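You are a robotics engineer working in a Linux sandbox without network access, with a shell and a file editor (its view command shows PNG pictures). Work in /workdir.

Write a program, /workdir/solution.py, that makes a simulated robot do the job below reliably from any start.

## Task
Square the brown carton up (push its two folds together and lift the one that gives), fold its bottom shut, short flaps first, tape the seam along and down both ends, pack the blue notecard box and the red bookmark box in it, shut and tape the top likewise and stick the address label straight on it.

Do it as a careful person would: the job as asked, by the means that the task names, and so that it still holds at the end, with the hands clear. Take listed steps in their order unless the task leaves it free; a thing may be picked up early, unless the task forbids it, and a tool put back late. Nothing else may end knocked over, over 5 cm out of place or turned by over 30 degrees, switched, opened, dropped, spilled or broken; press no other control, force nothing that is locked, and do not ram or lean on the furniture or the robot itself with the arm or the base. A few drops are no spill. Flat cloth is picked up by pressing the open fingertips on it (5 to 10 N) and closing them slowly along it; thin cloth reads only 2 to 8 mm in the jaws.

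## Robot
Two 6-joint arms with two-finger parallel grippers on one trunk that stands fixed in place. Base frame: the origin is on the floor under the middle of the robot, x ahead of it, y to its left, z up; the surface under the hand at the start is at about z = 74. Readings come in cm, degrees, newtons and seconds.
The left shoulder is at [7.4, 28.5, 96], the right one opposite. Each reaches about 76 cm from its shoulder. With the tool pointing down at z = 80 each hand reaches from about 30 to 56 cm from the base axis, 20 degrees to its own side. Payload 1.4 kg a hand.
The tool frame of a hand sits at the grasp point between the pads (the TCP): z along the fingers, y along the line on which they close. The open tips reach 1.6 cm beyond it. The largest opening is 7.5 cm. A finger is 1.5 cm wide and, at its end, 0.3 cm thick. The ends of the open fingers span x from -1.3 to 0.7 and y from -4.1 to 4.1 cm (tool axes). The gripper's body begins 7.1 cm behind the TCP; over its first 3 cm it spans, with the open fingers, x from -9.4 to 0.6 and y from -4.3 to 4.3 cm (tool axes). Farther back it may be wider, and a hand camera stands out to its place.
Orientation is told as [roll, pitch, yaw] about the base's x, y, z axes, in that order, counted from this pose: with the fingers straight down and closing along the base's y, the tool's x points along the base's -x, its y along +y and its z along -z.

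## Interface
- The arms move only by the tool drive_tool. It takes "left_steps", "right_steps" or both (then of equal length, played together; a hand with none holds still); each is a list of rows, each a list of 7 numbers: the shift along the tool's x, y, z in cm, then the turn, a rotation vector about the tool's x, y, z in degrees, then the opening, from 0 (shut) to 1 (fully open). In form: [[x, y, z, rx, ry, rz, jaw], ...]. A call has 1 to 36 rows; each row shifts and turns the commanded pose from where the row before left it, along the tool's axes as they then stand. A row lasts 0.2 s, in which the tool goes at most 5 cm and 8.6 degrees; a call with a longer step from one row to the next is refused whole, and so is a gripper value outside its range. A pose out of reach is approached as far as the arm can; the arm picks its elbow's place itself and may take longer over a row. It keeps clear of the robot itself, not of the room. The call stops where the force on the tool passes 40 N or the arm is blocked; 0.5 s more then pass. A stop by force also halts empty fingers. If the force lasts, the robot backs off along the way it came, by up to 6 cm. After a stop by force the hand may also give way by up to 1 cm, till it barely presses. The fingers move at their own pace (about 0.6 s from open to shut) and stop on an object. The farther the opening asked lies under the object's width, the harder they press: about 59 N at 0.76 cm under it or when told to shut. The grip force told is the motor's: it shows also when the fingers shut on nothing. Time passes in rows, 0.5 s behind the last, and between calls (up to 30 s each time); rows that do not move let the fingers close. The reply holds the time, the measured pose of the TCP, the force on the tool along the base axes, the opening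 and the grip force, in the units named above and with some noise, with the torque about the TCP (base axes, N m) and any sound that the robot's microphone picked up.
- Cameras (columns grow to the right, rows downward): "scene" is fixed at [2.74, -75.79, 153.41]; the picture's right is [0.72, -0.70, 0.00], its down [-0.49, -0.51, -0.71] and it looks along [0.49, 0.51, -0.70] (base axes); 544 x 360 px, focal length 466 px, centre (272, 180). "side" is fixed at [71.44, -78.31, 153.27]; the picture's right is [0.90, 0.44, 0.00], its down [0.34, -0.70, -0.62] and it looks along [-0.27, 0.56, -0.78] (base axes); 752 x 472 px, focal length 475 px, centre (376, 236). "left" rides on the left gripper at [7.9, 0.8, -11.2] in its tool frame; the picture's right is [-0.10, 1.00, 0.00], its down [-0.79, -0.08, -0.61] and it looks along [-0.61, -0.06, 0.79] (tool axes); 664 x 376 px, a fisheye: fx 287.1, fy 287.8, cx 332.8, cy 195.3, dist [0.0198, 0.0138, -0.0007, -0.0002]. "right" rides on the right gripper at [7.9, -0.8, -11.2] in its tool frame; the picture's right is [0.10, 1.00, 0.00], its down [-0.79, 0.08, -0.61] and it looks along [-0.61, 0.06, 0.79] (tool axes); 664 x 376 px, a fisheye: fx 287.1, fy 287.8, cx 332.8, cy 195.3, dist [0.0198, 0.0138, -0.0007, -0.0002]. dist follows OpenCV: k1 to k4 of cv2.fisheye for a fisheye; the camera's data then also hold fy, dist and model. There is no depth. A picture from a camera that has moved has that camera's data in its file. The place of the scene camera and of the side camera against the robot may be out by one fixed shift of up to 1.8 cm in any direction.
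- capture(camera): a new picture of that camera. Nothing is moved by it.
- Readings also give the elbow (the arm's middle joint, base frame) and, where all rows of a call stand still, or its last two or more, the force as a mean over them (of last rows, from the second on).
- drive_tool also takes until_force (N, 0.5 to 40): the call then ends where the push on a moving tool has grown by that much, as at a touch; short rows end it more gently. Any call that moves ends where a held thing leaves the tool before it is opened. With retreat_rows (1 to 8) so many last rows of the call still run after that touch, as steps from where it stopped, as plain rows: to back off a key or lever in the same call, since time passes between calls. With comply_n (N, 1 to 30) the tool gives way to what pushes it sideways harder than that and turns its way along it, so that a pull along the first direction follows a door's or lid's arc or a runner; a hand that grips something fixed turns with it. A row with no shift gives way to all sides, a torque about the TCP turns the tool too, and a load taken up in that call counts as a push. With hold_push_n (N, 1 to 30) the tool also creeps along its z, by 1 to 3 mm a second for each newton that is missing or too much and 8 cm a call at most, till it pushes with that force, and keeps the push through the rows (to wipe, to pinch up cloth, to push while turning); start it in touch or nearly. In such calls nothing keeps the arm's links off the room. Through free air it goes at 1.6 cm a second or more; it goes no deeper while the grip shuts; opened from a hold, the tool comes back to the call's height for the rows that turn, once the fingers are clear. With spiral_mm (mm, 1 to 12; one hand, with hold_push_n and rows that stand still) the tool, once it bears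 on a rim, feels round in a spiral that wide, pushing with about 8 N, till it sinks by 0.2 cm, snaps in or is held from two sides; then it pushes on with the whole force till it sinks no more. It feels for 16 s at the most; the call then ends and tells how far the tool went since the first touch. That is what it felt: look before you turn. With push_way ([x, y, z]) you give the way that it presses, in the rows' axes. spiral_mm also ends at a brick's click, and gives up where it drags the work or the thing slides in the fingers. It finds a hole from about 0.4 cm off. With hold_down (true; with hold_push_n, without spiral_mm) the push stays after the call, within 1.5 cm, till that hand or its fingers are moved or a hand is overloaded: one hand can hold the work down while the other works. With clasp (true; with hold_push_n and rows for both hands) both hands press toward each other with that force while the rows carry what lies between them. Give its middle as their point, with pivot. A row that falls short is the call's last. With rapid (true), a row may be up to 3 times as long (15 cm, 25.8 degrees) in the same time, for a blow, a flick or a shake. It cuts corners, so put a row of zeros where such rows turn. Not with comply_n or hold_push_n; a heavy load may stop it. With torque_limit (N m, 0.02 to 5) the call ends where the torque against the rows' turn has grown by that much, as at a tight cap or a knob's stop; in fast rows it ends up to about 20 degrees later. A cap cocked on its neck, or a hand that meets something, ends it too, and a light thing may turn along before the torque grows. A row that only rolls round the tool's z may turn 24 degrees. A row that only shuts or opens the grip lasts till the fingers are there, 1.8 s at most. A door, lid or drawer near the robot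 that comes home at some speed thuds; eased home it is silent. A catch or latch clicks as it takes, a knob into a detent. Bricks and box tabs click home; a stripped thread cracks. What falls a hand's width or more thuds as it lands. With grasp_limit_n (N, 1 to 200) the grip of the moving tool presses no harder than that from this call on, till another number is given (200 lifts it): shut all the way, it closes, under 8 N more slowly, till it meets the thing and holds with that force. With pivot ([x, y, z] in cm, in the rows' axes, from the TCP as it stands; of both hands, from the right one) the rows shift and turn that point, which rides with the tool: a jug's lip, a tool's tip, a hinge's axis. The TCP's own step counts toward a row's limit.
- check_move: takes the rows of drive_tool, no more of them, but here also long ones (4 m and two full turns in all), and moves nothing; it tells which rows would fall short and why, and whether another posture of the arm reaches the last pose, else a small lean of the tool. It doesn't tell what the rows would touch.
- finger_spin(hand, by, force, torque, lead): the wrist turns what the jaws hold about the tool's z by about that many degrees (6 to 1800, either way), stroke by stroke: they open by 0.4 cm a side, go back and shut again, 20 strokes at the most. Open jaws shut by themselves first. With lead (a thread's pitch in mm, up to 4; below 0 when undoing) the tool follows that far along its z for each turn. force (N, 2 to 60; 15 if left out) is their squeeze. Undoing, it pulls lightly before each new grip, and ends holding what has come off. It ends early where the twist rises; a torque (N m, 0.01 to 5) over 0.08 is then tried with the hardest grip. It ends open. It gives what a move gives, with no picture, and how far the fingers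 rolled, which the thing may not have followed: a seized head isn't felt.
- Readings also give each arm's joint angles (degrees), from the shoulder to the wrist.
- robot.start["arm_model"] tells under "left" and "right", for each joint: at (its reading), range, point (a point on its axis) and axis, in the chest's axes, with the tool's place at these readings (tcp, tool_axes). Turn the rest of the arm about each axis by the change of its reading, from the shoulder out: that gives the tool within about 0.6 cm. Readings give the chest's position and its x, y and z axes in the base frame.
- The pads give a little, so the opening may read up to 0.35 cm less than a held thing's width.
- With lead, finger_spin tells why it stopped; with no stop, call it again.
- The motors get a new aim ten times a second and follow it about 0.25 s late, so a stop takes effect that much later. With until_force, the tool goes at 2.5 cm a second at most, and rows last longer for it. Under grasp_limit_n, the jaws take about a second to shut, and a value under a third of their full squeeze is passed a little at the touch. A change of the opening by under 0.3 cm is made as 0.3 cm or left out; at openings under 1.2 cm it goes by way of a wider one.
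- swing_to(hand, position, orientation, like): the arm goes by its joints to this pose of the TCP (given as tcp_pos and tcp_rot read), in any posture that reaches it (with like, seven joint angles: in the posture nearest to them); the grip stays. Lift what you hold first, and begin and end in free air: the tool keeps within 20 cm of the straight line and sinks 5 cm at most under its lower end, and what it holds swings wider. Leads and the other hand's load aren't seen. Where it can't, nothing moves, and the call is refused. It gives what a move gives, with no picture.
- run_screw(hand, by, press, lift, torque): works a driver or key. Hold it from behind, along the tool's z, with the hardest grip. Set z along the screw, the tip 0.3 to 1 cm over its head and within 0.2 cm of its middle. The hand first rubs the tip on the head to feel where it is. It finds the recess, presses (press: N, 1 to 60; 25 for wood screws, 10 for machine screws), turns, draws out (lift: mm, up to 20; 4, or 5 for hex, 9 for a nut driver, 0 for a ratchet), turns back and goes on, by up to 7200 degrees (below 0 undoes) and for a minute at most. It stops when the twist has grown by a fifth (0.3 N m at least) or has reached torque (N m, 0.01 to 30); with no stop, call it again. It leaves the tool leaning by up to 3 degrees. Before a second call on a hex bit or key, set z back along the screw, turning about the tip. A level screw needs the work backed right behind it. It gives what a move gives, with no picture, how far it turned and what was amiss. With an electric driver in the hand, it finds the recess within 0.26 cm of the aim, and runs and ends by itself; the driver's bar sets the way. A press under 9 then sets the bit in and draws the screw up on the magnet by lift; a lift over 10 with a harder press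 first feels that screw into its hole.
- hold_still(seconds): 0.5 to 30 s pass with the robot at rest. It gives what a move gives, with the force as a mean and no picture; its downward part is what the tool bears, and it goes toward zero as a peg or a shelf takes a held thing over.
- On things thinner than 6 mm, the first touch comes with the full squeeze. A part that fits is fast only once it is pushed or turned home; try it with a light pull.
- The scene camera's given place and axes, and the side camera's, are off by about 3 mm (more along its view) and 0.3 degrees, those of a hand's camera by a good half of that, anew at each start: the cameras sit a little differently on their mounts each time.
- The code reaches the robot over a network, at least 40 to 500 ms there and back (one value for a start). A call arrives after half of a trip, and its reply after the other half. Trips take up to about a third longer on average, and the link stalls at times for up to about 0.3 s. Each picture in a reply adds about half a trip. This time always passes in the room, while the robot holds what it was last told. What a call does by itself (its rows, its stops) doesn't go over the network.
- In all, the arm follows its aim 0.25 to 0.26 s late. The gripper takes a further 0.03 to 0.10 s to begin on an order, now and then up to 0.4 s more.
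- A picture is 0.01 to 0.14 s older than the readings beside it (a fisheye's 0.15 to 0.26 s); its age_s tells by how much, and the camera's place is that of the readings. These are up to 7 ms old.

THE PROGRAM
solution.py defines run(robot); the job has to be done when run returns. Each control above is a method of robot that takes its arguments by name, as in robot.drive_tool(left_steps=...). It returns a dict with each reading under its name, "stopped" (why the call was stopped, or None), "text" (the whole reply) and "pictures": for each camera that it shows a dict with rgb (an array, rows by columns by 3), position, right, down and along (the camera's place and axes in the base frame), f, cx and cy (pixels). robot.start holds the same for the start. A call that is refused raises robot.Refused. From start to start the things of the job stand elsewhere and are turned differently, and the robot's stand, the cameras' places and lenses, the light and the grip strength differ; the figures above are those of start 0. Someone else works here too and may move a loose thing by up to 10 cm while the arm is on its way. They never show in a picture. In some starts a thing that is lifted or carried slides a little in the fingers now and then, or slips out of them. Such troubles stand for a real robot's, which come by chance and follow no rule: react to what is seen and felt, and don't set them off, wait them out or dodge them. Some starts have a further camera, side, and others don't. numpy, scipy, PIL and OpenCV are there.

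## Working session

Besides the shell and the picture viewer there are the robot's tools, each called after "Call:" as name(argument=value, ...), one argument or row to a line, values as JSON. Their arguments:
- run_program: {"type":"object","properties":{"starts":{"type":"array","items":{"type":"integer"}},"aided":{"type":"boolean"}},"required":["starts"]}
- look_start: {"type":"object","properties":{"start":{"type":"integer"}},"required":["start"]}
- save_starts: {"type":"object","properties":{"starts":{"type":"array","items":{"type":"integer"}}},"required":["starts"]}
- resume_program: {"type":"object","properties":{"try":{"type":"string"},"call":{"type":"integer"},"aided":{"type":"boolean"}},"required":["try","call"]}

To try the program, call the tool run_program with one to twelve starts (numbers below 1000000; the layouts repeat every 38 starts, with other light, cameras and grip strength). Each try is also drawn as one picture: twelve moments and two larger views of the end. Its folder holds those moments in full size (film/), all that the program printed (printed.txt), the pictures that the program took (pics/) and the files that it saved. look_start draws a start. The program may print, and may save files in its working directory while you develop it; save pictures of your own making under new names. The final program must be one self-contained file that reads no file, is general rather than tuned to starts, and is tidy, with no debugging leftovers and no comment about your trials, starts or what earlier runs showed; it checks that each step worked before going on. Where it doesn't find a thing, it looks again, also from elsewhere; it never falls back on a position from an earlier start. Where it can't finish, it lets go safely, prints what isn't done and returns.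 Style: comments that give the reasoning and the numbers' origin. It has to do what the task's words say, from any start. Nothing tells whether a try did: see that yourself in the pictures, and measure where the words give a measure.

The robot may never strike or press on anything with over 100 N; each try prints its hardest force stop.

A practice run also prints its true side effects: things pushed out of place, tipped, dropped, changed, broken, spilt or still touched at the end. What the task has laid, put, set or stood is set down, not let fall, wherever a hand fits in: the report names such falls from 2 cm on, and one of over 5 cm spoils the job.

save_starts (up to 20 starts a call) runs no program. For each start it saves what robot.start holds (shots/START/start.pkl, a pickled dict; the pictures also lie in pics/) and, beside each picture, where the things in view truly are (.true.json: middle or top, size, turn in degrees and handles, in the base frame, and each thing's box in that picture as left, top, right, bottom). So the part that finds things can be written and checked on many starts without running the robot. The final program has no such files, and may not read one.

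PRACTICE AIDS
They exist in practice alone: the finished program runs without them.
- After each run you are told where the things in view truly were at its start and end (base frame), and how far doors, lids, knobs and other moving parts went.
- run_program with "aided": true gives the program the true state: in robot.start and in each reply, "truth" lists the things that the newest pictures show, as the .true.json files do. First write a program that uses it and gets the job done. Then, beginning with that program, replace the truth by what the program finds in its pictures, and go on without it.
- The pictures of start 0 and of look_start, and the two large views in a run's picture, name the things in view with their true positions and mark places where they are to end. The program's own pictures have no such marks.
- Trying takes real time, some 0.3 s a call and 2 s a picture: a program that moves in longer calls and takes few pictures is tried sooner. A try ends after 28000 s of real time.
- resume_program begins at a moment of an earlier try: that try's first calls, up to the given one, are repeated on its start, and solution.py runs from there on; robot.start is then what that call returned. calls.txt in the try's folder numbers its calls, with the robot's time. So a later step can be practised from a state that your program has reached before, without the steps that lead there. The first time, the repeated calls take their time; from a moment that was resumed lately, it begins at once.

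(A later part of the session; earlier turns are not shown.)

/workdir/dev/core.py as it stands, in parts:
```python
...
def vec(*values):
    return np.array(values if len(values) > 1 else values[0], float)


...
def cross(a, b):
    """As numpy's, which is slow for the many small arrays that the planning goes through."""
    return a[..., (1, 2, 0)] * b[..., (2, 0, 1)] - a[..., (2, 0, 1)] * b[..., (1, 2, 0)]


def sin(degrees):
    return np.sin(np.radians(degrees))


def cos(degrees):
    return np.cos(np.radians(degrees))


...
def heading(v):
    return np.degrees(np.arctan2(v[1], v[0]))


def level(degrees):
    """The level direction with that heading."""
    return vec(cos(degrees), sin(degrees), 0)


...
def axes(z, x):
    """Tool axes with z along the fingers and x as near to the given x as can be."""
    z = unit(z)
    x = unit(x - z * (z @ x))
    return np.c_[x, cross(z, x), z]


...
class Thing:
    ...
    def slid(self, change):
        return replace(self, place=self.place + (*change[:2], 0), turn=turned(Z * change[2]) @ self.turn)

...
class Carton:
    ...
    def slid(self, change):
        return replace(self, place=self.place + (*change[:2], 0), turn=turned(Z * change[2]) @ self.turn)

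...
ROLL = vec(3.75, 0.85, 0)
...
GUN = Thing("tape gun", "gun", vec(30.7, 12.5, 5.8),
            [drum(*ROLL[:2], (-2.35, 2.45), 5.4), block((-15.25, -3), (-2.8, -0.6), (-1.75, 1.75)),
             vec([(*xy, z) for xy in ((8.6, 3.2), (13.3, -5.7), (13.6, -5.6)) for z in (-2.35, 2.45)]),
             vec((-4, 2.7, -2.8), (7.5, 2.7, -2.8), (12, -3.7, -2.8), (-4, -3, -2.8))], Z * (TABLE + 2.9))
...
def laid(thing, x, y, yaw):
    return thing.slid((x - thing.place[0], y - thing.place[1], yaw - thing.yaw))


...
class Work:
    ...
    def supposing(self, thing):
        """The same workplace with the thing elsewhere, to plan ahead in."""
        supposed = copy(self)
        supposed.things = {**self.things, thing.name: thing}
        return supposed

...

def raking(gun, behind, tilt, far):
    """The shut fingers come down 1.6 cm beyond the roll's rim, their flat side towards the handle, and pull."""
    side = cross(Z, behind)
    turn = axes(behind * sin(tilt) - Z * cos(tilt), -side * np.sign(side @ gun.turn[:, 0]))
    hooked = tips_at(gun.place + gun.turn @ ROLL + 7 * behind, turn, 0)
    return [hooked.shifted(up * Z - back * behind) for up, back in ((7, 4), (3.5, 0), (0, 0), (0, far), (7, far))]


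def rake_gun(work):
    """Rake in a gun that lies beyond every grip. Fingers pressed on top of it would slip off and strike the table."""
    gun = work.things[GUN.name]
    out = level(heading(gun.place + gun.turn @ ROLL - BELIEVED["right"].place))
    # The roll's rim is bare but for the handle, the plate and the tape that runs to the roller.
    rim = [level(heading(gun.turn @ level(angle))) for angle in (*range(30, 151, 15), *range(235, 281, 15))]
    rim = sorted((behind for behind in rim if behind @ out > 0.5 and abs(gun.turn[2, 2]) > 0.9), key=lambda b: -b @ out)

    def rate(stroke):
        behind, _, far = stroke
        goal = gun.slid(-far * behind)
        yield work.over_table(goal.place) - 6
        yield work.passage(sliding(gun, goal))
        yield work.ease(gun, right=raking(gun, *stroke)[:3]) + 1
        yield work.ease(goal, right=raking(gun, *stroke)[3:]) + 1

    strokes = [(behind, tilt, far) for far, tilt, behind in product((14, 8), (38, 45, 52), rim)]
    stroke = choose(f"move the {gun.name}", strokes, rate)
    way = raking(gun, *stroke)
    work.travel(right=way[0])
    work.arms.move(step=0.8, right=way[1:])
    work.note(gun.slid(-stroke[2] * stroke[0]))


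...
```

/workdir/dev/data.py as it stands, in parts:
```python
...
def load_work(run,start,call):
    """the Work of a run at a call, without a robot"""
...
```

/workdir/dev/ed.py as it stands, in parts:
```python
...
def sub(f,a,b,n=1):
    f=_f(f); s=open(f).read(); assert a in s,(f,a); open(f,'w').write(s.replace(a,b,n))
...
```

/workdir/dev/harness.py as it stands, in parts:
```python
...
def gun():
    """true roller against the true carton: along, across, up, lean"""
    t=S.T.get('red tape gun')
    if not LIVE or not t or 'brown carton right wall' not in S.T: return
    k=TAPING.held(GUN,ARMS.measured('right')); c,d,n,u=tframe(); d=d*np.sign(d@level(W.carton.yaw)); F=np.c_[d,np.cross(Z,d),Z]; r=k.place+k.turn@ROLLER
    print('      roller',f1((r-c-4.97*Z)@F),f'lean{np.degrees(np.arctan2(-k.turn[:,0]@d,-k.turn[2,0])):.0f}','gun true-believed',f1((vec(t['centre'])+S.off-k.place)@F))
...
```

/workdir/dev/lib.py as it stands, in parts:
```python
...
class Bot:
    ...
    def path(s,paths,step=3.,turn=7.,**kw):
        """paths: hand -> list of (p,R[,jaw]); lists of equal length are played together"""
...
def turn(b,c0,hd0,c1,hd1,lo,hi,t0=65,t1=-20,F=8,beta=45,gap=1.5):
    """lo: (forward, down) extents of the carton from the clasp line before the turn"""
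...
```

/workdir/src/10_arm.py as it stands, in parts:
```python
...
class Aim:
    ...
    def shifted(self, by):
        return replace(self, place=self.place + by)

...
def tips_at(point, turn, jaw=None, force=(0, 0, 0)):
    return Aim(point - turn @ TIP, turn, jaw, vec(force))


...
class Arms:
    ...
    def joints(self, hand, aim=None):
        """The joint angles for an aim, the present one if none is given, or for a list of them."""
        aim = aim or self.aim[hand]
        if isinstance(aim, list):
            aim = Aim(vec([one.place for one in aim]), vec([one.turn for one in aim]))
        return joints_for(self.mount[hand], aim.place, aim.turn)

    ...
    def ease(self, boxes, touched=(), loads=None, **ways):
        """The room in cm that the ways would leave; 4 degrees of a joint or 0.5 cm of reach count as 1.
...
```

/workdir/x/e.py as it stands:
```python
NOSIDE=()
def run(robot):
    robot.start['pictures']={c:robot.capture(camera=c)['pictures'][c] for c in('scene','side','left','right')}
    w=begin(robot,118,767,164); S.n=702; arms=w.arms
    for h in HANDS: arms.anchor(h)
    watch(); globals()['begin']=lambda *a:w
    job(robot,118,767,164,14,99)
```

View /workdir/runs/121_start164/film.png

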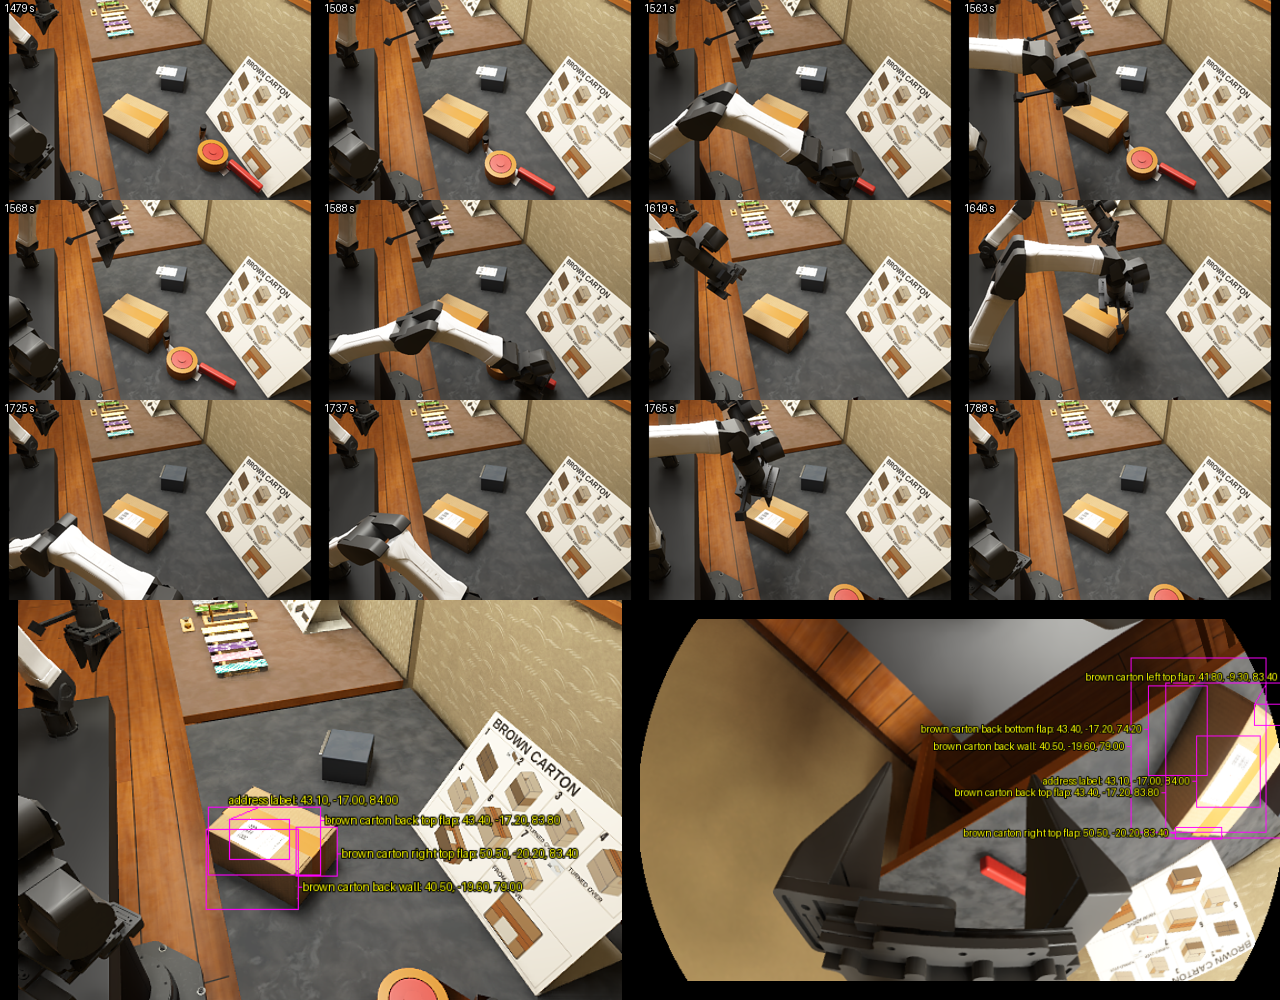

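```bash
cd /workdir && python3 dev/tr.py 121 164 704 730 r | cut -c1-200; sed -n 1,238p src/50_carry.py
```

```text
#704  c[46.2 -14.8 79.0] hd129 dz0.00 th-90 sh88 B:nan,nan,90,90 T:90,90,90,90 R e[-0.0 -0.1 0.0] F[0.2 0.5 -0.4] w0.0
#705  c[46.2 -14.8 79.0] hd129 dz0.00 th-90 sh88 B:nan,nan,90,90 T:90,90,90,90 R e[-0.1 0.0 0.1] F[1.0 -0.2 -0.6] w0.0
#706  c[46.2 -14.8 79.0] hd129 dz0.00 th-90 sh88 B:nan,nan,90,90 T:90,90,90,90 R e[-0.1 0.2 -0.5] F[-1.3 0.1 1.4] w0.0
#707  c[46.2 -14.8 79.0] hd129 dz0.00 th-90 sh88 B:nan,nan,90,90 T:90,90,90,90 R e[-0.1 0.1 -0.5] F[-1.8 0.3 1.8] w0.0
#708  c[46.2 -14.8 79.0] hd129 dz0.00 th-90 sh88 B:nan,nan,90,90 T:90,90,90,90 R e[0.2 -0.1 0.0] F[-0.3 0.1 -0.3] w0.0
#709  c[46.2 -14.8 79.0] hd129 dz0.00 th-90 sh88 B:nan,nan,90,90 T:90,90,90,90 R e[0.2 -0.1 0.0] F[-0.3 0.1 -0.3] w0.0
#710  c[46.2 -14.8 79.0] hd129 dz0.00 th-90 sh88 B:nan,nan,90,90 T:90,90,90,90 R e[0.2 -0.1 0.0] F[-0.3 0.1 -0.3] w0.0
#711  c[46.2 -14.8 79.0] hd129 dz0.00 th-90 sh88 B:nan,nan,90,90 T:90,90,90,90 R e[0.2 -0.1 0.0] F[-0.3 0.1 -0.3] w0.0
#712  c[46.2 -14.8 79.0] hd129 dz0.00 th-90 sh88 B:nan,nan,90,90 T:90,90,90,90 R e[-0.2 -0.1 -0.1] F[0.3 0.2 0.1] w0.0
#713  c[46.2 -14.8 79.0] hd129 dz0.00 th-90 sh88 B:nan,nan,90,90 T:90,90,90,90 R e[-0.2 -0.1 -0.1] F[0.3 0.2 0.1] w0.0
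#714  c[46.2 -14.8 79.0] hd129 dz0.00 th-90 sh88 B:nan,nan,90,90 T:90,90,90,90 R e[-0.2 -0.1 -0.1] F[0.3 0.2 0.1] w0.0
#715  c[46.2 -14.8 79.0] hd129 dz0.00 th-90 sh88 B:nan,nan,90,90 T:90,90,90,90 R e[-0.2 -0.1 0.1] F[1.0 0.2 -0.7] w6.0
#716  c[46.2 -14.8 79.0] hd129 dz0.00 th-90 sh88 B:nan,nan,90,90 T:90,90,90,90 R e[-0.2 -0.1 0.1] F[1.0 0.3 -0.8] w6.0
#717  c[46.2 -14.8 79.0] hd129 dz0.00 th-90 sh88 B:nan,nan,90,90 T:90,90,90,90 R e[-0.2 -0.1 0.1] F[1.0 0.3 -0.8] w6.0
#718  c[46.2 -14.8 79.0] hd129 dz0.00 th-90 sh88 B:nan,nan,90,90 T:90,90,90,90 R e[-0.2 -0.1 0.1] F[1.0 0.3 -0.8] w6.0
#719  c[46.2 -14.8 79.0] hd129 dz0.00 th-90 sh88 B:nan,nan,90,90 T:90,90,90,90 R e[-0.2 -0.1 0.1] F[1.0 0.3 -0.8] w6.0
#720  c[46.2 -14.8 79.0] hd129 dz0.00 th-90 sh88 B:nan,nan,90,90 T:90,90,90,90 R e[-0.3 0.0 0.1] F[1.2 0.1 -0.9] w6.0
#721  c[46.2 -14.8 79.0] hd129 dz0.00 th-90 sh88 B:nan,nan,90,90 T:90,90,90,90 R e[0.0 -0.2 0.5] F[1.0 0.6 -1.5] w6.0
#722  c[46.2 -14.8 79.0] hd129 dz0.00 th-90 sh88 B:nan,nan,90,90 T:90,90,90,90 R e[0.0 -0.2 0.6] F[1.0 0.6 -1.5] w6.0
#723  c[46.2 -14.8 79.0] hd129 dz0.00 th-90 sh88 B:nan,nan,90,90 T:90,90,90,90 R e[0.0 -0.2 0.6] F[1.0 0.6 -1.5] w6.0
#724  c[46.2 -14.8 79.0] hd129 dz0.00 th-90 sh88 B:nan,nan,90,90 T:90,90,90,90 R e[0.0 -0.2 0.6] F[1.0 0.6 -1.5] w6.0
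#725  c[46.2 -14.8 79.0] hd129 dz0.00 th-90 sh88 B:nan,nan,90,90 T:90,90,90,90 R e[0.0 -0.2 0.6] F[1.0 0.6 -1.5] w6.0
#726  c[46.2 -14.8 79.0] hd129 dz0.00 th-90 sh88 B:nan,nan,90,90 T:90,90,90,90 R e[0.1 -0.3 0.6] F[0.7 0.7 -1.4] w3.7
#727  c[46.2 -14.8 79.0] hd129 dz0.00 th-90 sh88 B:nan,nan,90,90 T:90,90,90,90 R e[0.5 0.1 1.0] F[-0.7 0.1 2.7] w0.0
#728  c[46.2 -14.8 79.0] hd129 dz0.00 th-90 sh88 B:nan,nan,90,90 T:90,90,90,90 R e[0.7 0.6 1.8] F[-1.1 -0.2 1.6] w0.0
#729  c[46.2 -14.8 79.0] hd129 dz0.00 th-90 sh88 B:nan,nan,90,90 T:90,90,90,90 R e[0.7 0.5 1.8] F[-1.0 -0.2 1.5] w0.0
#730  c[46.2 -14.8 79.0] hd129 dz0.00 th-90 sh88 B:nan,nan,90,90 T:90,90,90,90 R e[0.7 0.5 1.8] F[-0.9 -0.1 1.4] w0.0


# ---------------------------------------------------------------- picking and placing

@dataclass
class Grip:
    """The TCP's pose in a thing's own frame, with the jaws' opening before and width after.

    Pads that close askew stand wider by the excess, unless the thing twists into line with them.
    """
    place: np.ndarray
    turn: np.ndarray
    opening: float
    width: float
    excess: float = 0.0

    def holds(self, width):
        return -0.7 < width - self.width < self.excess + 0.7

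    def aim(self, thing, jaw=0, force=(0, 0, 0), contact=(0, 0, 0)):
        return Aim(thing.place + thing.turn @ self.place, thing.turn @ self.turn, jaw, vec(force),
                   (vec(contact) - self.place) @ self.turn)

    def held(self, thing, tool):
        turn = tool.turn @ self.turn.T
        return replace(thing, place=tool.place - turn @ self.place, turn=turn)

    def showing(self, thing, tool):
        """The same grip, with the thing where it is seen to be."""
        return replace(self, place=(tool.place - thing.place) @ thing.turn, turn=thing.turn.T @ tool.turn)

    def load(self, thing):
        if thing.name == GUN.name:
            weight, centre, balls = GUN_WEIGHT, vec(3.25, 0, 0), GUN_BALLS
        else:
            x, y, radius = thing.size / 2 - (1, 1, 0)
            weight, centre, balls = 0.6, np.zeros(3), vec(list(product((-x, x), (-y, 0, y), [0], [radius])))
        return Load(weight, (centre - self.place) @ self.turn,
                    np.c_[(balls[:, :3] - self.place) @ self.turn, balls[:, 3]])


def handle_grip(camera_side, tilt, back=6, lean=0):
    """Across the gun's handle of 2.2 by 3.5 cm, the fingers tilting towards the roll and leaning about the handle."""
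    turn = turned(X * lean) @ axes(vec(sin(tilt), 0, -cos(tilt)), camera_side * X)
    width, across = 3.5 if abs(lean) == 90 else 2.2, 2.2 * abs(cos(lean)) + 3.5 * abs(sin(lean))
    return Grip(vec(-back, -1.7, -0.2), turn, 0.7 if across < 3 else 0.8, width, across - width)


def clears_roll(grip):
    balls, gun = hand_balls(grip.opening), GUN_BALLS[5:]
    return gap_between((grip.place + balls[:, :3] @ grip.turn.T, balls[:, 3]), (gun[:, :3], gun[:, 3])) > 0.2


GUN_WEIGHT = 4.3
# Four balls for the handle, one for the neck; the rest are the roll and the nose.
GUN_BALLS = vec([(x, -1.7, 0, 1.8) for x in (-13.7, -10.7, -7.7, -4.7)] + [(-1.7, -2.6, 0, 2.5)]
                + [(3.75 + 3 * cos(a), 0.85 + 3 * sin(a), z, 2.4) for a in range(0, 360, 60) for z in (-0.8, 0.8)]
                + [(13.3, -4.1, -1, 2.2), (13.3, -4.1, 1, 2.2), (10.3, -3.6, 0, 2.5)])
TAPING = handle_grip(1, 15)
# Upright and close to the roll is best; the other grips are for a gun that lies far off or has fallen.
FETCHING = [handle_grip(side, tilt, back, lean) for lean, back, tilt, side
            in product((0, 90, -90, 180, 20, -20, 35, -35), (6, 10), (20, -15, 45, -30), (-1, 1))]
FETCHING = [grip for grip in FETCHING if clears_roll(grip)]
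# Across the roll's faces, from wherever neither handle nor roller is in the hand's way.
FETCHING += [Grip(ROLL + 4.4 * level(whence), axes(-level(whence), level(whence + side)), 1, 5.1)
             for whence, side in product((0, 30, 60, 90, 120, 150, 255, 285), (90, -90))]


def box_grips(thing, tilts=(0, 15, 30, 45)):
    """From above across the width, the fingertips 1.6 cm down its sides."""
    width, _, height = thing.size
    return [Grip(Z * height / 2, pointing(towards, tilt), (width + 1.9) / OPENING, width)
            for tilt in tilts for towards in (90, -90)]


def ease_of_grip(work, hand, thing, grip):
    aim = grip.aim(thing, grip.opening)
    balls, way = hand_balls(grip.opening), {hand: [aim, aim.lifted(9)]}
    if (aim.place[2] + balls[:, :3] @ aim.turn[2] - balls[:, 3]).min() < TABLE - 0.6:
        return -9
    # Fingers may pass close by a neighbour; 1.5 cm more keeps that from ruling the choice.
    room = work.ease(thing, **way) + 1.5
    # That does not go for the carton's standing flaps, on which the hand would land.
    low = [other for other in {**work.things, thing.name: thing}.values() if other is not work.carton or other.corner < 20]
    return room if room < NO_ROOM else min(room, work.ease(*low, **way))


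def pick(work, hand, name, plan):
    """Grip the thing as plan(thing) says. Returns the grip, with the thing not yet lifted."""
    arms = work.arms
    for _ in range(3):
        thing = work.things[name]
        grip = plan(thing)
        over = grip.aim(thing, grip.opening).lifted(9)
        # Held as for taping, the camera would be past the roll, which it has to see.
        work.travel(**{hand: over.shifted(5 * thing.turn[:, 0] * (grip is TAPING))})
        found = work.find(thing, work.picture(hand, *work.eyes.fixed))
        if alike(found, thing, 2, 12):
            break
    else:
        raise Failed(f"the {name} does not stay where it was seen")
    if not alike(arms.aim[hand], over, 6, 5):
        # It took a look from all round to be sure of it.
        work.travel(**{hand: over})
    aim = grip.aim(found, grip.opening)
    for step, stage in ((2, aim.lifted(5)), (1.5, aim)):
        arms.move(step=step, **{hand: stage})
        check(arms.short_of(hand, stage) < 2, f"the {hand} hand has met something on its way to the {name}")
    # Someone may have moved the thing while the hand came down. The hand now hides most of it.
    there = work.fit(found, work.picture(hand, *work.eyes.fixed), spread=(0.5, 0.5, 2), share=0.03)
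    check(there and np.linalg.norm(there.place - found.place) < 1.2, f"the {name} has been moved")
    # The small boxes are light card: 14 N carries them and leaves them whole.
    width = arms.grip(hand, 0, grasp_limit_n=200 if name == GUN.name else 14)
    check(grip.holds(width), f"the {hand} hand has missed the {name}")
    work.homes.setdefault(name, found)
    work.carried[hand], arms.load[hand] = (found, grip), grip.load(found)
    return grip


def seated(work, hand, thing, grip):
    """The grip as the cameras now show it: a thing may have slid or turned between the pads."""
    arms = work.arms
    arms.load[hand] = replace(arms.load[hand], balls=Load().balls)
    views, tool = work.picture(*HANDS, *work.eyes.fixed), arms.measured(hand)

    def slid(change):
        return grip.held(thing, Aim(tool.place + tool.turn @ (change * (1, 0, 1)), tool.turn @ turned(change * Y)))

    # The arm hides most of it. By chance alone a slide gains up to 60 points a cm in such pictures, a turn 150.
    fits = [(unmoved := grip.held(thing, tool), 0)]
    sights = work.sights(unmoved, views)
    for turn, chance in ((0, 60), (4, 150)):
        fit = best_fit(sights, slid, vec(0.5, turn, 0.5))
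        fits.append((fit, chance * max(1, np.linalg.norm(fit.place - unmoved.place))))
    grip = grip.showing(max(fits, key=lambda fit: score(sights, fit[0]) - fit[1])[0], tool)
    arms.load[hand] = grip.load(thing)
    return grip


def put(work, hand, thing, grip, opening=None):
    """Lower the thing from above its place and let go."""
    arms = work.arms
    arms.move(step=1, **{hand: grip.aim(thing).shifted(-0.1 * Z)})
    check(grip.holds(arms.width(hand)), f"the {thing.name} is no longer in the {hand} hand")
    work.unload(hand)
    arms.move(**{hand: grip.aim(thing)})
    arms.grip(hand, opening or grip.opening, grasp_limit_n=200)
    arms.move(step=1.5, **{hand: arms.aim[hand].lifted(9)})
    work.note(thing)


# How high things are carried: just over the boxes.
LOW = 4


def skimming(work, hand, thing, grip, first, last):
    """Aims that take the held thing from one aim to another with its lowest point just over the table."""
    ends = [grip.held(thing, aim).place for aim in (first, last)]
    balls, way = grip.load(thing).balls, []
    # Turning joint by joint keeps the wrist within its range.
    turns = Posture(work.arms.mount[hand], np.linspace(*(work.arms.joints(hand, aim) for aim in (first, last)), 16)).turn
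    for place, turn in zip(np.linspace(*ends, 16), turns):
        place = place + turn @ grip.turn.T @ grip.place
        way.append(Aim(vec(*place[:2], TABLE + LOW - (balls[:, :3] @ turn[2] - balls[:, 3]).min()), turn, 0))
    return way + [way[-1].towards(last, k) for k in (0.5, 1)]


def carry(work, hand, name, way):
    """Go that way if it is free, and gently: what slips out then falls least far, and stays where it falls."""
    q = work.arms.joints(hand, way[1:])
    if slack(q).min() > 2 and work.arms.clearance(hand, q, work.boxes(name)).min() > 0.5:
        work.arms.move(step=2.2, turn=5.5, **{hand: way})
    else:
        work.travel(name, **{hand: way[-1]})


def shift(work, hand, name, places, grips):
    """Take the thing to the first of the places that suits, and return that place."""
    def plan(thing):
        nonlocal goal
        usable = [(grip, room) for grip in grips if (room := ease_of_grip(work, hand, thing, grip)) > NO_ROOM]
        # Pads that close askew to a thing's faces may twist it, so such grips come last.
        pairs = sorted(product(places, usable), key=lambda c: np.abs(c[1][0].turn[:, 1]).max() < 0.99)
        goal, (grip, _) = choose(f"move the {name}", pairs,
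                                 lambda c: min(c[1][1], ease_of_grip(work, hand, c[0], c[1][0])), ample=1.5)
        return grip

    goal = None
    grip = pick(work, hand, name, plan)
    thing = work.things[name]
    work.arms.move(step=1, **{hand: grip.aim(thing).shifted(LOW * Z)})
    carry(work, hand, name, skimming(work, hand, thing, grip, grip.aim(thing), grip.aim(goal).shifted(LOW * Z)))
    put(work, hand, goal, grip)
    return goal


def gun_places(work, yaws):
    """Free places for the gun to the right of the work."""
    places = (laid(GUN, work.edge + x, y, yaw) for yaw, y, x in product(yaws, range(-61, -42, 3), (15, 12, 18, 21)))
    return [place for place in places if work.gap_round(place, "carton") > 2]


def tilted(gun, edge, angle):
    """The lying gun tilted onto that edge of it, which is given as a direction in its own frame."""
    turn = gun.turn @ turned(cross(Z, edge) * angle)
    return replace(gun, turn=turn, place=vec(*gun.place[:2], TABLE - (GUN_BALLS[:, :3] @ turn[2] - GUN_BALLS[:, 3]).min()))


def gun_stages(work):
    """Postures in which the gun can be let go of on its way, each with the one that it then rests in.

    To be turned over it is stood on its roll and roller in between. Held by its faces it cannot be
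    laid quite flat, and settles by itself as the fingers leave.
    """
    flats = [place for yaw in range(0, 360, 30) for place in gun_places(work, [yaw])[2::8]]
    stable = flats + [tilted(flat, *how) for how in ((level(39.5), 90), (Y, 180)) for flat in flats]
    stable += [laid(work.things[GUN.name], *flat.place[:2], flat.yaw) for flat in flats]
    return [*zip(stable, stable),
            *((tilted(flat, edge, angle), flat) for angle, edge in product((25, 45), (Y, -Y)) for flat in flats)]


def next_places(work, goals, room):
    """Of the places that one grip can take the gun to, those from which the fewest more lead to a goal."""
    def grips_at(gun):
        reached = slack(work.arms.joints("right", [grip.aim(gun) for grip in FETCHING])) > 0
        return {k for k in np.flatnonzero(reached) if ease_of_grip(work, "right", gun, FETCHING[k]) > room}

    now, places, stages = grips_at(work.things[GUN.name]), goals, None
    while now and places:
        arriving = set().union(*map(grips_at, places))
        if arriving & now:
            return places
        stages = [(stage, grips_at(resting)) for stage, resting in gun_stages(work)] if stages is None else stages
        places = [stage for stage, leaving in stages if leaving & arriving]
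        stages = [(stage, leaving) for stage, leaving in stages if not leaving & arriving]
    return []
```

```bash
cd /workdir && cat dev/cover.py && cat dev/falls.py | head -30 && grep -n "def resurvey" -A32 dev/harness.py && grep -n "def choose" -A25 src/40_room.py
```

```text
"""cover.py RUN START CALL: which fallen guns can be fetched"""
import sys; sys.path.insert(0,'/workdir/dev')
from plan import *
w=load_work(int(sys.argv[1]),sys.argv[2],int(sys.argv[3])); print(w.carton.place,w.edge); goals=ready_places(w)[:12]
P={'flat':lambda g:g,'flip':lambda g:tilted(g,Y,180),'nose':lambda g:tilted(g,level(39.5),90),'tail':lambda g:tilted(g,level(111.7),90)}
for name,f in list(P.items())[:2]:
    for r,az in ((50,-30),(56,-30),(56,-12),(59,-28),(62,-10),(62,-25),(65,-25),(68,-25)):
        row=''
        for yaw in range(0,360,30):
            g=f(laid(GUN,0,0,yaw)); p=vec(7.4,-28.5,0)+r*level(az)-g.turn@ROLL; g=replace(g,place=vec(*p[:2],g.place[2])); v=w.supposing(g)
            if min(b.distance(np.concatenate(g.parts())).min() for b in w.boxes('table',GUN.name))<0: row+=' '; continue
            reached=slack(w.arms.joints('right',[k.aim(g) for k in FETCHING]))>0
            e=max([ease_of_grip(v,'right',g,FETCHING[k]) for k in np.flatnonzero(reached)],default=-9)
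            d=''
            if e<=-1:
                def stop(**k): raise StopIteration
                v.travel=stop
                try: rake_gun(v)
                except StopIteration: d='r'
                except Failed: pass
            row+='#' if e>0.7 else '+' if e>-1 else d or '.'
        print(name,r,az,f'|{row}|')
"""falls.py: where the gun was found after each slip in the harness runs"""
import sys,glob; sys.path.insert(0,'/workdir/dev')
from plan import *
out=[]
for d in sorted(glob.glob('/workdir/runs/*_start*')):
    run,start=int(d.split('/')[-1][:3]),d.split('start')[-1]
    try:
        if run<86 or 'right hand): the held' not in open(d+'/log.txt').read(): continue
        X=H['states'](run,start)
    except Exception as e: continue
    wait=None
    for n,(_,r,T,off,stt) in X.items():
        try: W=H['thaw'](stt)[0]
        except Exception: break
        g=W['things'].get('tape gun')
        if 'right hand): the held' in str(r.get('stopped')) and 'right' in W.get('carried',{}): wait=[n,np.round(r['right_tcp_pos']),0,g]
        elif wait and not alike(g,wait[3],1e-3,1e-3):
            wait[2]+=1; wait[3]=g
            if wait[2]==2:
                p=g.place+g.turn@ROLL; print(run,start,f'#{wait[0]} tcp',wait[1],f'#{n} roll',p.round(),f'r{np.linalg.norm(p[:2]-(7.4,-28.5)):.0f} zz{g.turn[2,2]:.2f} xz{g.turn[2,0]:.2f} yaw{g.yaw:.0f}'); out.append((run,start,n)); wait=None
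pickle.dump(out,open('/tmp/falls.pkl','wb'))
167:def resurvey(robot,n,layout,carton,gun):
168-    """a Work for a moment of a clean try"""
169-    pics={}
170-    for c in('scene','side','left','right'):
171-        try: r=robot.capture(camera=c); pics[c]=r['pictures'][c]; n+=1
172-        except robot.Refused: pass
173-    robot.start['pictures']=pics; w=begin(robot); S.n=n
174-    L=pickle.load(open('/workdir/dev/layouts.pkl','rb'))[layout]
175-    lo,hi=np.array((L['edge'],-78,64.)),np.array((95.7,60,74)); w.table=Box((lo+hi)/2,np.eye(3),(hi-lo)/2)
176-    w.note(leaflet_at(laid(LEAFLET_FOOT,*L['leaf']))); w.note(laid(LABEL,*L['label'])); w.note(feeder_under(w.things['label'])); w.note(carton); w.note(gun)
177-    w.homes[GUN.name]=laid(GUN,*L['gun'])
178-    views=w.sweep(); print('cal',calibrate(w.eyes,views))
179-    for h in HANDS: w.arms.aim[h]=w.arms.measured(h)
180-    w.note(leaflet_at(w.search(LEAFLET_FOOT,views) or laid(LEAFLET_FOOT,*L['leaf'])))
181-    if carton.upper[2]<80:
182-        for g in GOODS: w.note(w.search(g,views))
183-    w.note(w.fallen_gun(views)); w.inspect(); gunst(); mark('resurveyed'); return w
184-def gunst(tag=''):
185-    g=W.things[GUN.name]; p=g.place+g.turn@ROLL; t=S.T.get('red tape gun',{})
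186-    print(f'#{S.n} gun {tag}',f1(g.place),f'r{np.linalg.norm(p[:2]-(7.4,-28.5)):.0f} zz{g.turn[2,2]:.2f} yaw{g.yaw:.0f} true',t.get('centre'),t.get('yaw'))
187-def watch():
188-    mv=Arms.move
189-    def move(s,*a,**k):
190-        r=mv(s,*a,**k)
191-        if sys._getframe(1).f_code.co_name in('drag','rake_gun'): st('drag','right',False); print('     tilt',round(np.degrees(np.arccos(-s.measured('right').turn[2,2]))),f1(s.measured('right').tip))
192-        return r
193-    Arms.move=move; lf=Work.look_for
194-    def look(s,*a): r=lf(s,*a); gunst('looked'); return r
195-    Work.look_for=look
71:def choose(what, candidates, rate, ample=2.0):
72-    best, room = roomiest(candidates, rate, ample)
73-    check(room > NO_ROOM, f"there is no room to {what}")
74-    return best
75-
76-
77-def best_place(thing, spots, rate, ample=2.0):
78-    """The thing at the nearest spot (x, y, yaw) with ample room, or else near the roomiest; and that room."""
79-    spots = sorted(map(vec, spots), key=lambda s: np.linalg.norm(wrap(s - (*thing.place[:2], thing.yaw)) * (1, 1, 0.25)))
80-    nudges = np.r_[np.zeros((1, 3)), np.diag((1, 1, 3)), -np.diag((1, 1, 3))]
81-    for _ in range(5):
82-        spot, room = roomiest(spots, lambda spot: rate(laid(thing, *spot)), ample)
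83-        spots = spot + nudges
84-    return laid(thing, *spot), room
85-
86-
87:def choose_place(what, thing, spots, rate):
88-    place, room = best_place(thing, spots, rate)
89-    check(room > NO_ROOM, f"there is no room to {what}")
90-    return place
91-
92-
93-def check(condition, complaint):
94-    if not condition:
95-        raise Failed(complaint)
96-
97-
98-def apart(first, second):
99-    """The gap between two boxes along the axis that parts them best; below 0 they overlap."""
100-    ways = np.c_[first.axes, second.axes].T
101-    reach = sum(np.abs(ways @ box.axes) @ box.half for box in (first, second))
102-    gaps = np.abs(ways @ (first.centre - second.centre)) - reach
103-    # However thin a thing is, it does not get under another one that stands on the table.
104-    return gaps[(gaps > 0) | (np.abs(ways[:, 2]) < 0.99)].max()
105-
106-
107-# Out of the other arm's way, with the hand high beside the trunk.
108-REST = vec(-50, -20, 125, 75, 0, 0)
109-# In the tool's frame: the middle of the part of the picture that the fingers leave free.
110-GAZE = unit((-0.25, 0, 0.97))
111-
112-
```

```bash
cd /workdir && time python3 dev/cover.py 118 164 767
```

```text
[ 46.56 -14.32  78.97] 33.99999999999999
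flat 50 -30 |############|
flat 56 -30 |####r.######|
flat 56 -12 |#####rr### #|
flat 59 -28 |####r.r#####|
flat 62 -10 |###+r   ####|
flat 62 -25 |###rr.r#####|
flat 65 -25 |##rrr. r####|
flat 68 -25 |##....  .###|
flip 50 -30 |####+rrrr###|
flip 56 -30 |##rrrrrrr+##|
flip 56 -12 |##rrrr.rrr+#|
flip 59 -28 |##rrrrrrrr##|
flip 62 -10 |##rrr    r.+|
flip 62 -25 |##rrrr.rrr##|
flip 65 -25 |##rrrrr r.##|
flip 68 -25 |#...... ..##|
real	0m2.825s
user	0m2.950s
sys	0m0.040s
```

```bash
cd /workdir && grep -n "def ease" -A22 src/40_room.py && grep -n "def why" -A16 dev/plan.py && grep -n "def tips_at" -A8 src/*.py && grep -n "def hand_balls" -B14 -A14 src/10_arm.py
```

```text
157:    def ease(self, *touched, loads=None, without=(), **ways):
158-        """The room that the ways leave; the fingers may meet the table and the things given."""
159-        boxes = self.boxes("table", *without, *(thing.name for thing in touched))
160-        return self.arms.ease(boxes, [self.table, *(thing.box() for thing in touched)], loads, **ways)
161-
162-    def gap_round(self, thing, *without):
163-        """The gap that the thing would keep from the others."""
164-        box = thing.box()
165-        return min(apart(box, other) for other in self.boxes("table", thing.name, *without))
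166-
167-    def passage(self, poses):
168-        """The room that a thing keeps on its way. A tight place at the start is no reason to stay there."""
169-        return min(map(self.gap_round, poses[1:])) + 1.5 + max(0, 1 - self.gap_round(poses[0]))
170-
171-    def over_table(self, points):
172-        """How far the points lie inside the table's outline."""
173-        return (self.table.half - np.abs(vec(points) - self.table.centre))[..., :2].min()
174-
175-    def travel(self, *without, **aims):
176-        """Bring the hands to their aims, one after the other, clearing the way where needed."""
177-        def gap(hand):
178-            return self.arms.clearance(hand, self.arms.joints(hand, aims[hand]), [], aims[hand].jaw)
179-
```

```bash
cd /workdir && grep -n "tips_at" src/10_arm.py src/40_room.py src/00_head.py | head -3; grep -n "hand_balls" src/10_arm.py | head; grep -n "def ease" -A32 src/10_arm.py; grep -n "def tips_at" -A8 src/*.py; sed -n 1,60p dev/plan.py | grep -n "why" -A14
```

```text
src/10_arm.py:168:def tips_at(point, turn, jaw=None, force=(0, 0, 0)):
104:def hand_balls(jaw):
307:        in_hand = hand_balls(self.aim[hand].jaw if jaw is None else jaw)
314:        return Posture(BELIEVED[hand], q).balls(hand_balls(0))
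324:    def ease(self, boxes, touched=(), loads=None, **ways):
325-        """The room in cm that the ways would leave; 4 degrees of a joint or 0.5 cm of reach count as 1.
326-
327-        The fingers and their load may meet the touched boxes, and the hand come 2 cm closer to them.
328-        """
329-        room, balls = np.inf, []
330-        for hand, way in ways.items():
331-            way = way if isinstance(way, list) else [way]
332-            q = self.joints(hand, way)
333-            unreached = (UPPER_ARM + FOREARM) * (1 - cos((q[:, 2].min() - ELBOW_SET) / 2))
334-            room = min(room, slack(q).min() / 4, 2 * unreached)
335-            if room < 0:
336-                return room - 5
337-            centres, radii = self.balls(hand, q, max(aim.jaw or 0 for aim in way), (loads or {}).get(hand))
338-            balls.append((centres, radii))
339-            room = min(room, gaps_to(balls[-1], boxes).min(),
340-                       gaps_to((centres[:, :ABOVE_FINGERS], radii[:ABOVE_FINGERS] - 2), touched).min())
341-        return min(room, gap_between(*balls).min()) if len(balls) == 2 else room
342-
343-    def route(self, hand, goal, boxes, jaw, margin):
344-        """Joint-space corners of a short way to the goal that keeps the margin, or None."""
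345-        start = self.joints(hand)
346-        lever = vec(1, 1, 0.8, 0.5, 0.45, 0.3)
347-        ends = [(q, self.gaps(hand, q, boxes, jaw)[:, None] - 0.3) for q in (start, goal)]
348-
349-        def length(a, b):
350-            return np.linalg.norm((a - b) * lever, axis=-1)
351-
352-        def free(a, b):
353-            q = np.linspace(a, b, int(length(a, b) / 2.5) + 2)
354-            # Close to its ends the way may pass each thing as closely as they do.
355-            need = np.min([gaps + 0.12 * length(q, end) for end, gaps in ends], axis=0)
356-            return (self.gaps(hand, q, boxes, jaw) >= np.minimum(need, margin)).all()
src/10_arm.py:168:def tips_at(point, turn, jaw=None, force=(0, 0, 0)):
src/10_arm.py-169-    return Aim(point - turn @ TIP, turn, jaw, vec(force))
src/10_arm.py-170-
src/10_arm.py-171-
src/10_arm.py-172-@dataclass
src/10_arm.py-173-class Load:
src/10_arm.py-174-    """What a hand carries, in its tool frame."""
src/10_arm.py-175-    weight: float = 0.0
src/10_arm.py-176-    centre: np.ndarray = field(default_factory=lambda: np.zeros(3))
10:H=dict(vars(__import__('core'))); exec(open('/workdir/dev/harness.py').read(),H); why=H['why']
11-def last(n):
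12-    w=Work.__new__(Work); w.arms=Arms(Fake(0)); w.eyes=Eyes.__new__(Eyes)
13-    for o,d in zip((w,w.arms,w.eyes),H['thaw'](pickle.load(open(f'/tmp/mock/last{n}.pkl','rb')))): o.__dict__.update(d)
14-    return w
15-def draw(w,title='',k=2.6,extra=()):
16-    im=np.full((int(85*k),int(125*k),3),255,'u1'); px=lambda p:np.int32(np.c_[(45-p[:,1])*k,(95-p[:,0])*k])
17-    cv2.fillConvexPoly(im,cv2.convexHull(px(w.table.corners())),(215,215,215))
18-    for y in range(-70,50,10): cv2.line(im,*map(tuple,px(vec([(0,y),(99,y)])).tolist()),(190,190,190) if y else (120,120,120))
19-    for x in range(20,90,10): cv2.line(im,*map(tuple,px(vec([(x,-99),(x,99)])).tolist()),(190,190,190) if x!=50 else (120,120,120))
20-    C={'carton':(60,130,190),'tape gun':(0,0,150),'blue notecard box':(255,0,0),'red bookmark box':(0,0,255),'label':(255,255,255)}
21-    for n,t in sorted(w.things.items(),key=lambda a:a[0]=='label'):
22-        for p in t.parts(): cv2.fillConvexPoly(im,cv2.convexHull(px(p)),C.get(n,(90,90,90)))
23-    for t in extra: cv2.polylines(im,[cv2.convexHull(px(t.box().corners()))],1,(0,160,0))
24-    cv2.putText(im,str(title),(3,16),0,.55,(0,0,0),2); return im
```

```bash
cd /workdir && cat > /tmp/rk.py <<'E'
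import sys; sys.path.insert(0,'/workdir/dev')
from plan import *
w=load_work(118,'164',767)
for r,az,yaw in ((56,-30,150),(59,-28,150),(62,-25,150),(65,-25,150),(59,-28,165),(59,-28,135)):
    g=laid(GUN,0,0,yaw); p=vec(7.4,-28.5,0)+r*level(az)-g.turn@ROLL; g=replace(g,place=vec(*p[:2],g.place[2])); v=w.supposing(g)
    print(r,az,yaw)
    for ang in (120,135,150,235,250):
        b=level(heading(g.turn@level(ang)))
        for sign in (1,-1):
            row=[]
            for tilt in (38,45,52):
                side=cross(Z,b); turn=axes(b*sin(tilt)-Z*cos(tilt),-sign*side*np.sign(side@g.turn[:,0]))
                h=tips_at(g.place+g.turn@ROLL+7*b,turn,0); way=[h.shifted(u*Z-k*b) for u,k in ((7,4),(3.5,0),(0,0),(0,14),(7,14))]
                q=v.arms.joints('right',way)
                row.append(f"{v.ease(g,right=way[:3]):.1f}/{v.ease(g.slid(-14*b),right=way[3:]):.1f} q{np.round(q[2]).astype(int).tolist()}")
            print('  ',round(heading(b)),sign,' | '.join(row))
E
python3 /tmp/rk.py 2>&1 | head -34; sed -n 95,115p src/10_arm.py
```

```text
56 -30 150
   -90 1 -14.5/-18.0 q[-26, 64, 62, 38, -34, 151] | -14.4/-18.3 q[-24, 63, 68, 29, -40, 150] | -14.1/-18.5 q[-23, 63, 73, 20, -47, 149]
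   -90 -1 -5.3/-5.3 q[-22, 88, 14, 65, -35, -24] | -5.3/-5.3 q[-21, 90, 14, 60, -42, -25] | -5.3/-5.3 q[-20, 92, 14, 54, -48, -27]
   -75 1 -9.8/-12.5 q[-28, 61, 69, 25, -27, 134] | -9.4/-12.3 q[-27, 60, 77, 13, -32, 132] | -8.8/-11.9 q[-25, 60, 83, 1, -37, 129]
   -75 -1 -5.3/3.4 q[-22, 88, 14, 56, -30, -40] | 0.2/2.3 q[-21, 85, 25, 43, -35, -42] | 1.1/1.1 q[-19, 78, 43, 26, -41, -45]
   -60 1 -5.5/-7.3 q[-30, 61, 71, 17, -18, 118] | -5.2/-7.0 q[-29, 59, 80, 4, -22, 117] | 0.4/-6.4 q[-28, 59, 87, -10, -25, 114]
   -60 -1 1.5/3.4 q[-22, 78, 36, 38, -23, -55] | 2.3/2.3 q[-21, 72, 53, 21, -27, -57] | 1.1/1.1 q[-20, 70, 63, 6, -31, -59]
   25 1 -9.9/-13.0 q[-29, 62, 66, 30, 29, -134] | -9.6/-13.0 q[-30, 61, 74, 19, 35, -132] | -9.1/-12.9 q[-32, 61, 80, 8, 41, -130]
   25 -1 -5.3/2.9 q[-34, 88, 14, 59, 31, 41] | -5.3/2.3 q[-35, 90, 14, 53, 38, 42] | 0.4/1.1 q[-37, 87, 24, 41, 44, 44]
   40 1 -14.9/-18.4 q[-30, 66, 57, 45, 35, -152] | -15.0/-19.0 q[-32, 66, 62, 39, 42, -152] | -15.0/-21.4 q[-34, 66, 66, 32, 49, -152]
   40 -1 -5.3/-5.3 q[-33, 88, 14, 69, 36, 24] | -5.3/-5.3 q[-35, 89, 14, 66, 43, 24] | -5.3/-5.3 q[-36, 91, 14, 62, 50, 25]
59 -28 150
   -90 1 -15.1/-18.3 q[-24, 76, 39, 51, -34, 154] | -15.0/-18.6 q[-23, 73, 48, 41, -41, 153] | -14.7/-18.9 q[-21, 72, 55, 31, -48, 151]
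   -90 -1 -5.3/-5.3 q[-21, 88, 14, 66, -35, -22] | -5.3/-5.3 q[-19, 90, 14, 61, -42, -23] | -5.3/-5.3 q[-18, 91, 14, 56, -49, -25]
   -75 1 -10.3/-12.9 q[-26, 70, 51, 35, -28, 136] | -9.9/-12.7 q[-25, 67, 61, 22, -33, 134] | -9.2/-12.3 q[-23, 66, 69, 9, -38, 131]
   -75 -1 -5.3/1.1 q[-20, 88, 14, 56, -30, -39] | -5.3/2.3 q[-19, 90, 14, 50, -36, -40] | -5.3/1.1 q[-18, 92, 14, 42, -42, -43]
   -60 1 -6.0/-7.8 q[-28, 69, 54, 26, -20, 120] | -5.6/-7.4 q[-27, 66, 66, 12, -23, 118] | -5.0/-6.8 q[-26, 64, 74, -2, -27, 116]
   -60 -1 -5.3/3.4 q[-20, 89, 14, 50, -23, -53] | -5.3/2.3 q[-19, 91, 14, 41, -28, -55] | 1.1/1.1 q[-18, 80, 40, 19, -32, -58]
   25 1 -9.3/-12.1 q[-27, 71, 49, 37, 29, -132] | -8.9/-12.0 q[-28, 68, 60, 25, 34, -130] | -8.3/-11.7 q[-29, 67, 67, 13, 40, -127]
   25 -1 -5.3/-5.3 q[-32, 88, 14, 58, 31, 43] | -5.3/1.2 q[-33, 90, 14, 52, 37, 45] | -5.3/1.1 q[-34, 92, 14, 44, 42, 47]
   40 1 -14.1/-17.4 q[-28, 77, 35, 55, 35, -150] | -14.1/-17.9 q[-30, 74, 45, 45, 41, -149] | -14.0/-18.3 q[-31, 73, 51, 37, 48, -148]
   40 -1 -5.3/-5.3 q[-31, 88, 14, 67, 35, 27] | -5.3/-5.3 q[-33, 90, 14, 64, 42, 27] | -5.3/-5.3 q[-34, 91, 14, 59, 49, 28]
62 -25 150
   -90 1 -15.9/-19.0 q[-21, 88, 14, 66, -35, 157] | -15.9/-19.4 q[-20, 90, 14, 61, -42, 157] | -15.7/-19.7 q[-18, 92, 14, 56, -49, 155]
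   -90 -1 -5.3/-5.3 q[-18, 88, 14, 67, -36, -19] | -5.3/-5.3 q[-17, 90, 14, 63, -43, -20] | -5.3/-5.3 q[-16, 91, 14, 59, -50, -21]
   -75 1 -11.1/-13.7 q[-23, 88, 14, 55, -29, 139] | -10.7/-13.5 q[-21, 79, 36, 37, -35, 137] | -10.1/-13.1 q[-20, 75, 49, 22, -40, 134]
   -75 -1 -5.3/-5.3 q[-18, 88, 14, 58, -31, -36] | -5.3/-5.3 q[-17, 90, 14, 51, -37, -38] | -5.3/-5.3 q[-15, 92, 14, 44, -43, -40]
   -60 1 -6.8/-8.6 q[-24, 86, 19, 45, -21, 123] | -6.3/-8.2 q[-23, 75, 47, 23, -25, 121] | -5.7/-7.6 q[-22, 72, 58, 7, -29, 119]
   -60 -1 -5.3/3.4 q[-18, 89, 14, 50, -25, -51] | -5.3/2.3 q[-17, 91, 14, 43, -29, -53] | -5.3/1.1 q[-16, 93, 14, 34, -33, -56]
   25 1 -8.4/-10.8 q[-23, 88, 14, 54, 27, -128] | -8.0/-10.6 q[-25, 78, 39, 33, 32, -127] | -7.3/-10.1 q[-26, 74, 52, 18, 38, -124]
   25 -1 -5.3/-5.3 q[-29, 89, 14, 56, 29, 46] | -5.3/-5.3 q[-30, 90, 14, 50, 35, 48] | -5.3/0.8 q[-31, 92, 14, 42, 41, 51]
   40 1 -13.1/-16.1 q[-25, 88, 14, 63, 34, -146] | -13.0/-16.4 q[-27, 90, 14, 58, 40, -145] | -12.7/-16.5 q[-28, 85, 27, 46, 47, -143]
   40 -1 -5.3/-5.3 q[-28, 88, 14, 65, 35, 30] | -5.3/-5.3 q[-30, 90, 14, 61, 41, 31] | -5.3/-5.3 q[-31, 91, 14, 56, 48, 33]
65 -25 150
        links += [(self.forearm_root + (self.knuckle - self.forearm_root) * k, 3.8)
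                  for k in np.linspace(0, 1, 6)]
        links += [(self.wrist + 6 * self.front, 4.3), (self.knuckle + 4 * self.front, 3)]
        held = self.place[..., None, :] + in_hand[:, :3] @ np.swapaxes(self.turn, -1, -2)
        centres = np.concatenate([np.stack([c for c, _ in links], axis=-2), held], axis=-2)
        return centres, np.r_[[r for _, r in links], in_hand[:, 3]]


@lru_cache
def hand_balls(jaw):
    """The gripper as balls (x, y, z, radius in the tool frame): wedge fingers, body, camera."""
    gap = jaw * OPENING / 2
    balls = [(-4.46, 0, z, 3.2) for z in (-11, -14, -17)]
    balls += [(2, 0, -12.5, 1), (4.5, 0, -12.5, 1), (8.3, 0, -12.6, 2.1)]
    balls += [(x, y, -8.6, 1.9) for x in (-7.9, -4.4, -0.9) for y in (-2.8, 2.8)]
    balls += [(x, y, -7.7, 0.8) for x in (-8.8, -6.1, -2.7, 0) for y in (-3.7, 3.7)]
    for s in (-1, 1):
        balls += [(-0.2, s * (gap + 0.15), 0.9, 0.7), (-0.6, s * (gap + 0.3), -0.8, 1.1)]
        balls += [(x, s * (0.8 * gap + 0.5), -3, 1.3) for x in (-0.6, -2.6)]
        balls += [(x, s * (0.6 * gap + 0.9), -5.6, 1.5) for x in (-0.8, -4.4)]
    return vec(balls)
```

```bash
cd /workdir && PYTHONPATH=dev python3 - <<'E'
from ed import *
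sub('50','''def raking(gun, behind, tilt, far):
    """The shut fingers come down 1.6 cm beyond the roll's rim, their flat side towards the handle, and pull."""
    side = cross(Z, behind)
    turn = axes(behind * sin(tilt) - Z * cos(tilt), -side * np.sign(side @ gun.turn[:, 0]))
''','''def raking(gun, behind, tilt, far, facing):
    """The shut fingers come down 1.6 cm beyond the roll's rim and pull; facing 1, their flat side is to the handle."""
    side = cross(Z, behind)
    turn = axes(behind * sin(tilt) - Z * cos(tilt), -facing * side * np.sign(side @ gun.turn[:, 0]))
''')
sub('50','behind, _, far = stroke','behind, _, far, _ = stroke')
sub('50','''    strokes = [(behind, tilt, far) for far, tilt, behind in product((14, 8), (38, 45, 52), rim)]
''','''    strokes = [(behind, tilt, far, facing) for facing, far, tilt, behind in product((1, -1), (14, 8), (38, 45, 52), rim)]
''')
E
python3 dev/build.py x/e.py && python3 dev/cover.py 118 164 767; grep -n "def roomiest" -A16 src/40_room.py; awk 'length>121' src/*.py | wc -l
```

```text
[ 46.56 -14.32  78.97] 33.99999999999999
flat 50 -30 |############|
flat 56 -30 |####rr######|
flat 56 -12 |#####rr### #|
flat 59 -28 |####rrr#####|
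flat 62 -10 |###+r   ####|
flat 62 -25 |###rr.r#####|
flat 65 -25 |##rrr. r####|
flat 68 -25 |##....  .###|
flip 50 -30 |####+rrrr###|
flip 56 -30 |##rrrrrrr+##|
flip 56 -12 |##rrrrrrrr+#|
flip 59 -28 |##rrrrrrrr##|
flip 62 -10 |##rrr    rr+|
flip 62 -25 |##rrrr.rrr##|
flip 65 -25 |##rrrrr rr##|
flip 68 -25 |#...... ..##|
59:def roomiest(candidates, rate, ample=2.0):
60-    """The first candidate that leaves ample room, or else the one that leaves the most, and that room."""
61-    best, most = None, -np.inf
62-    for candidate in candidates:
63-        room = least(rate(candidate), max(most, NO_ROOM))
64-        if room > most:
65-            best, most = candidate, room
66-        if room >= ample:
67-            break
68-    return best, most
69-
70-
71-def choose(what, candidates, rate, ample=2.0):
72-    best, room = roomiest(candidates, rate, ample)
73-    check(room > NO_ROOM, f"there is no room to {what}")
74-    return best
75-
11
```

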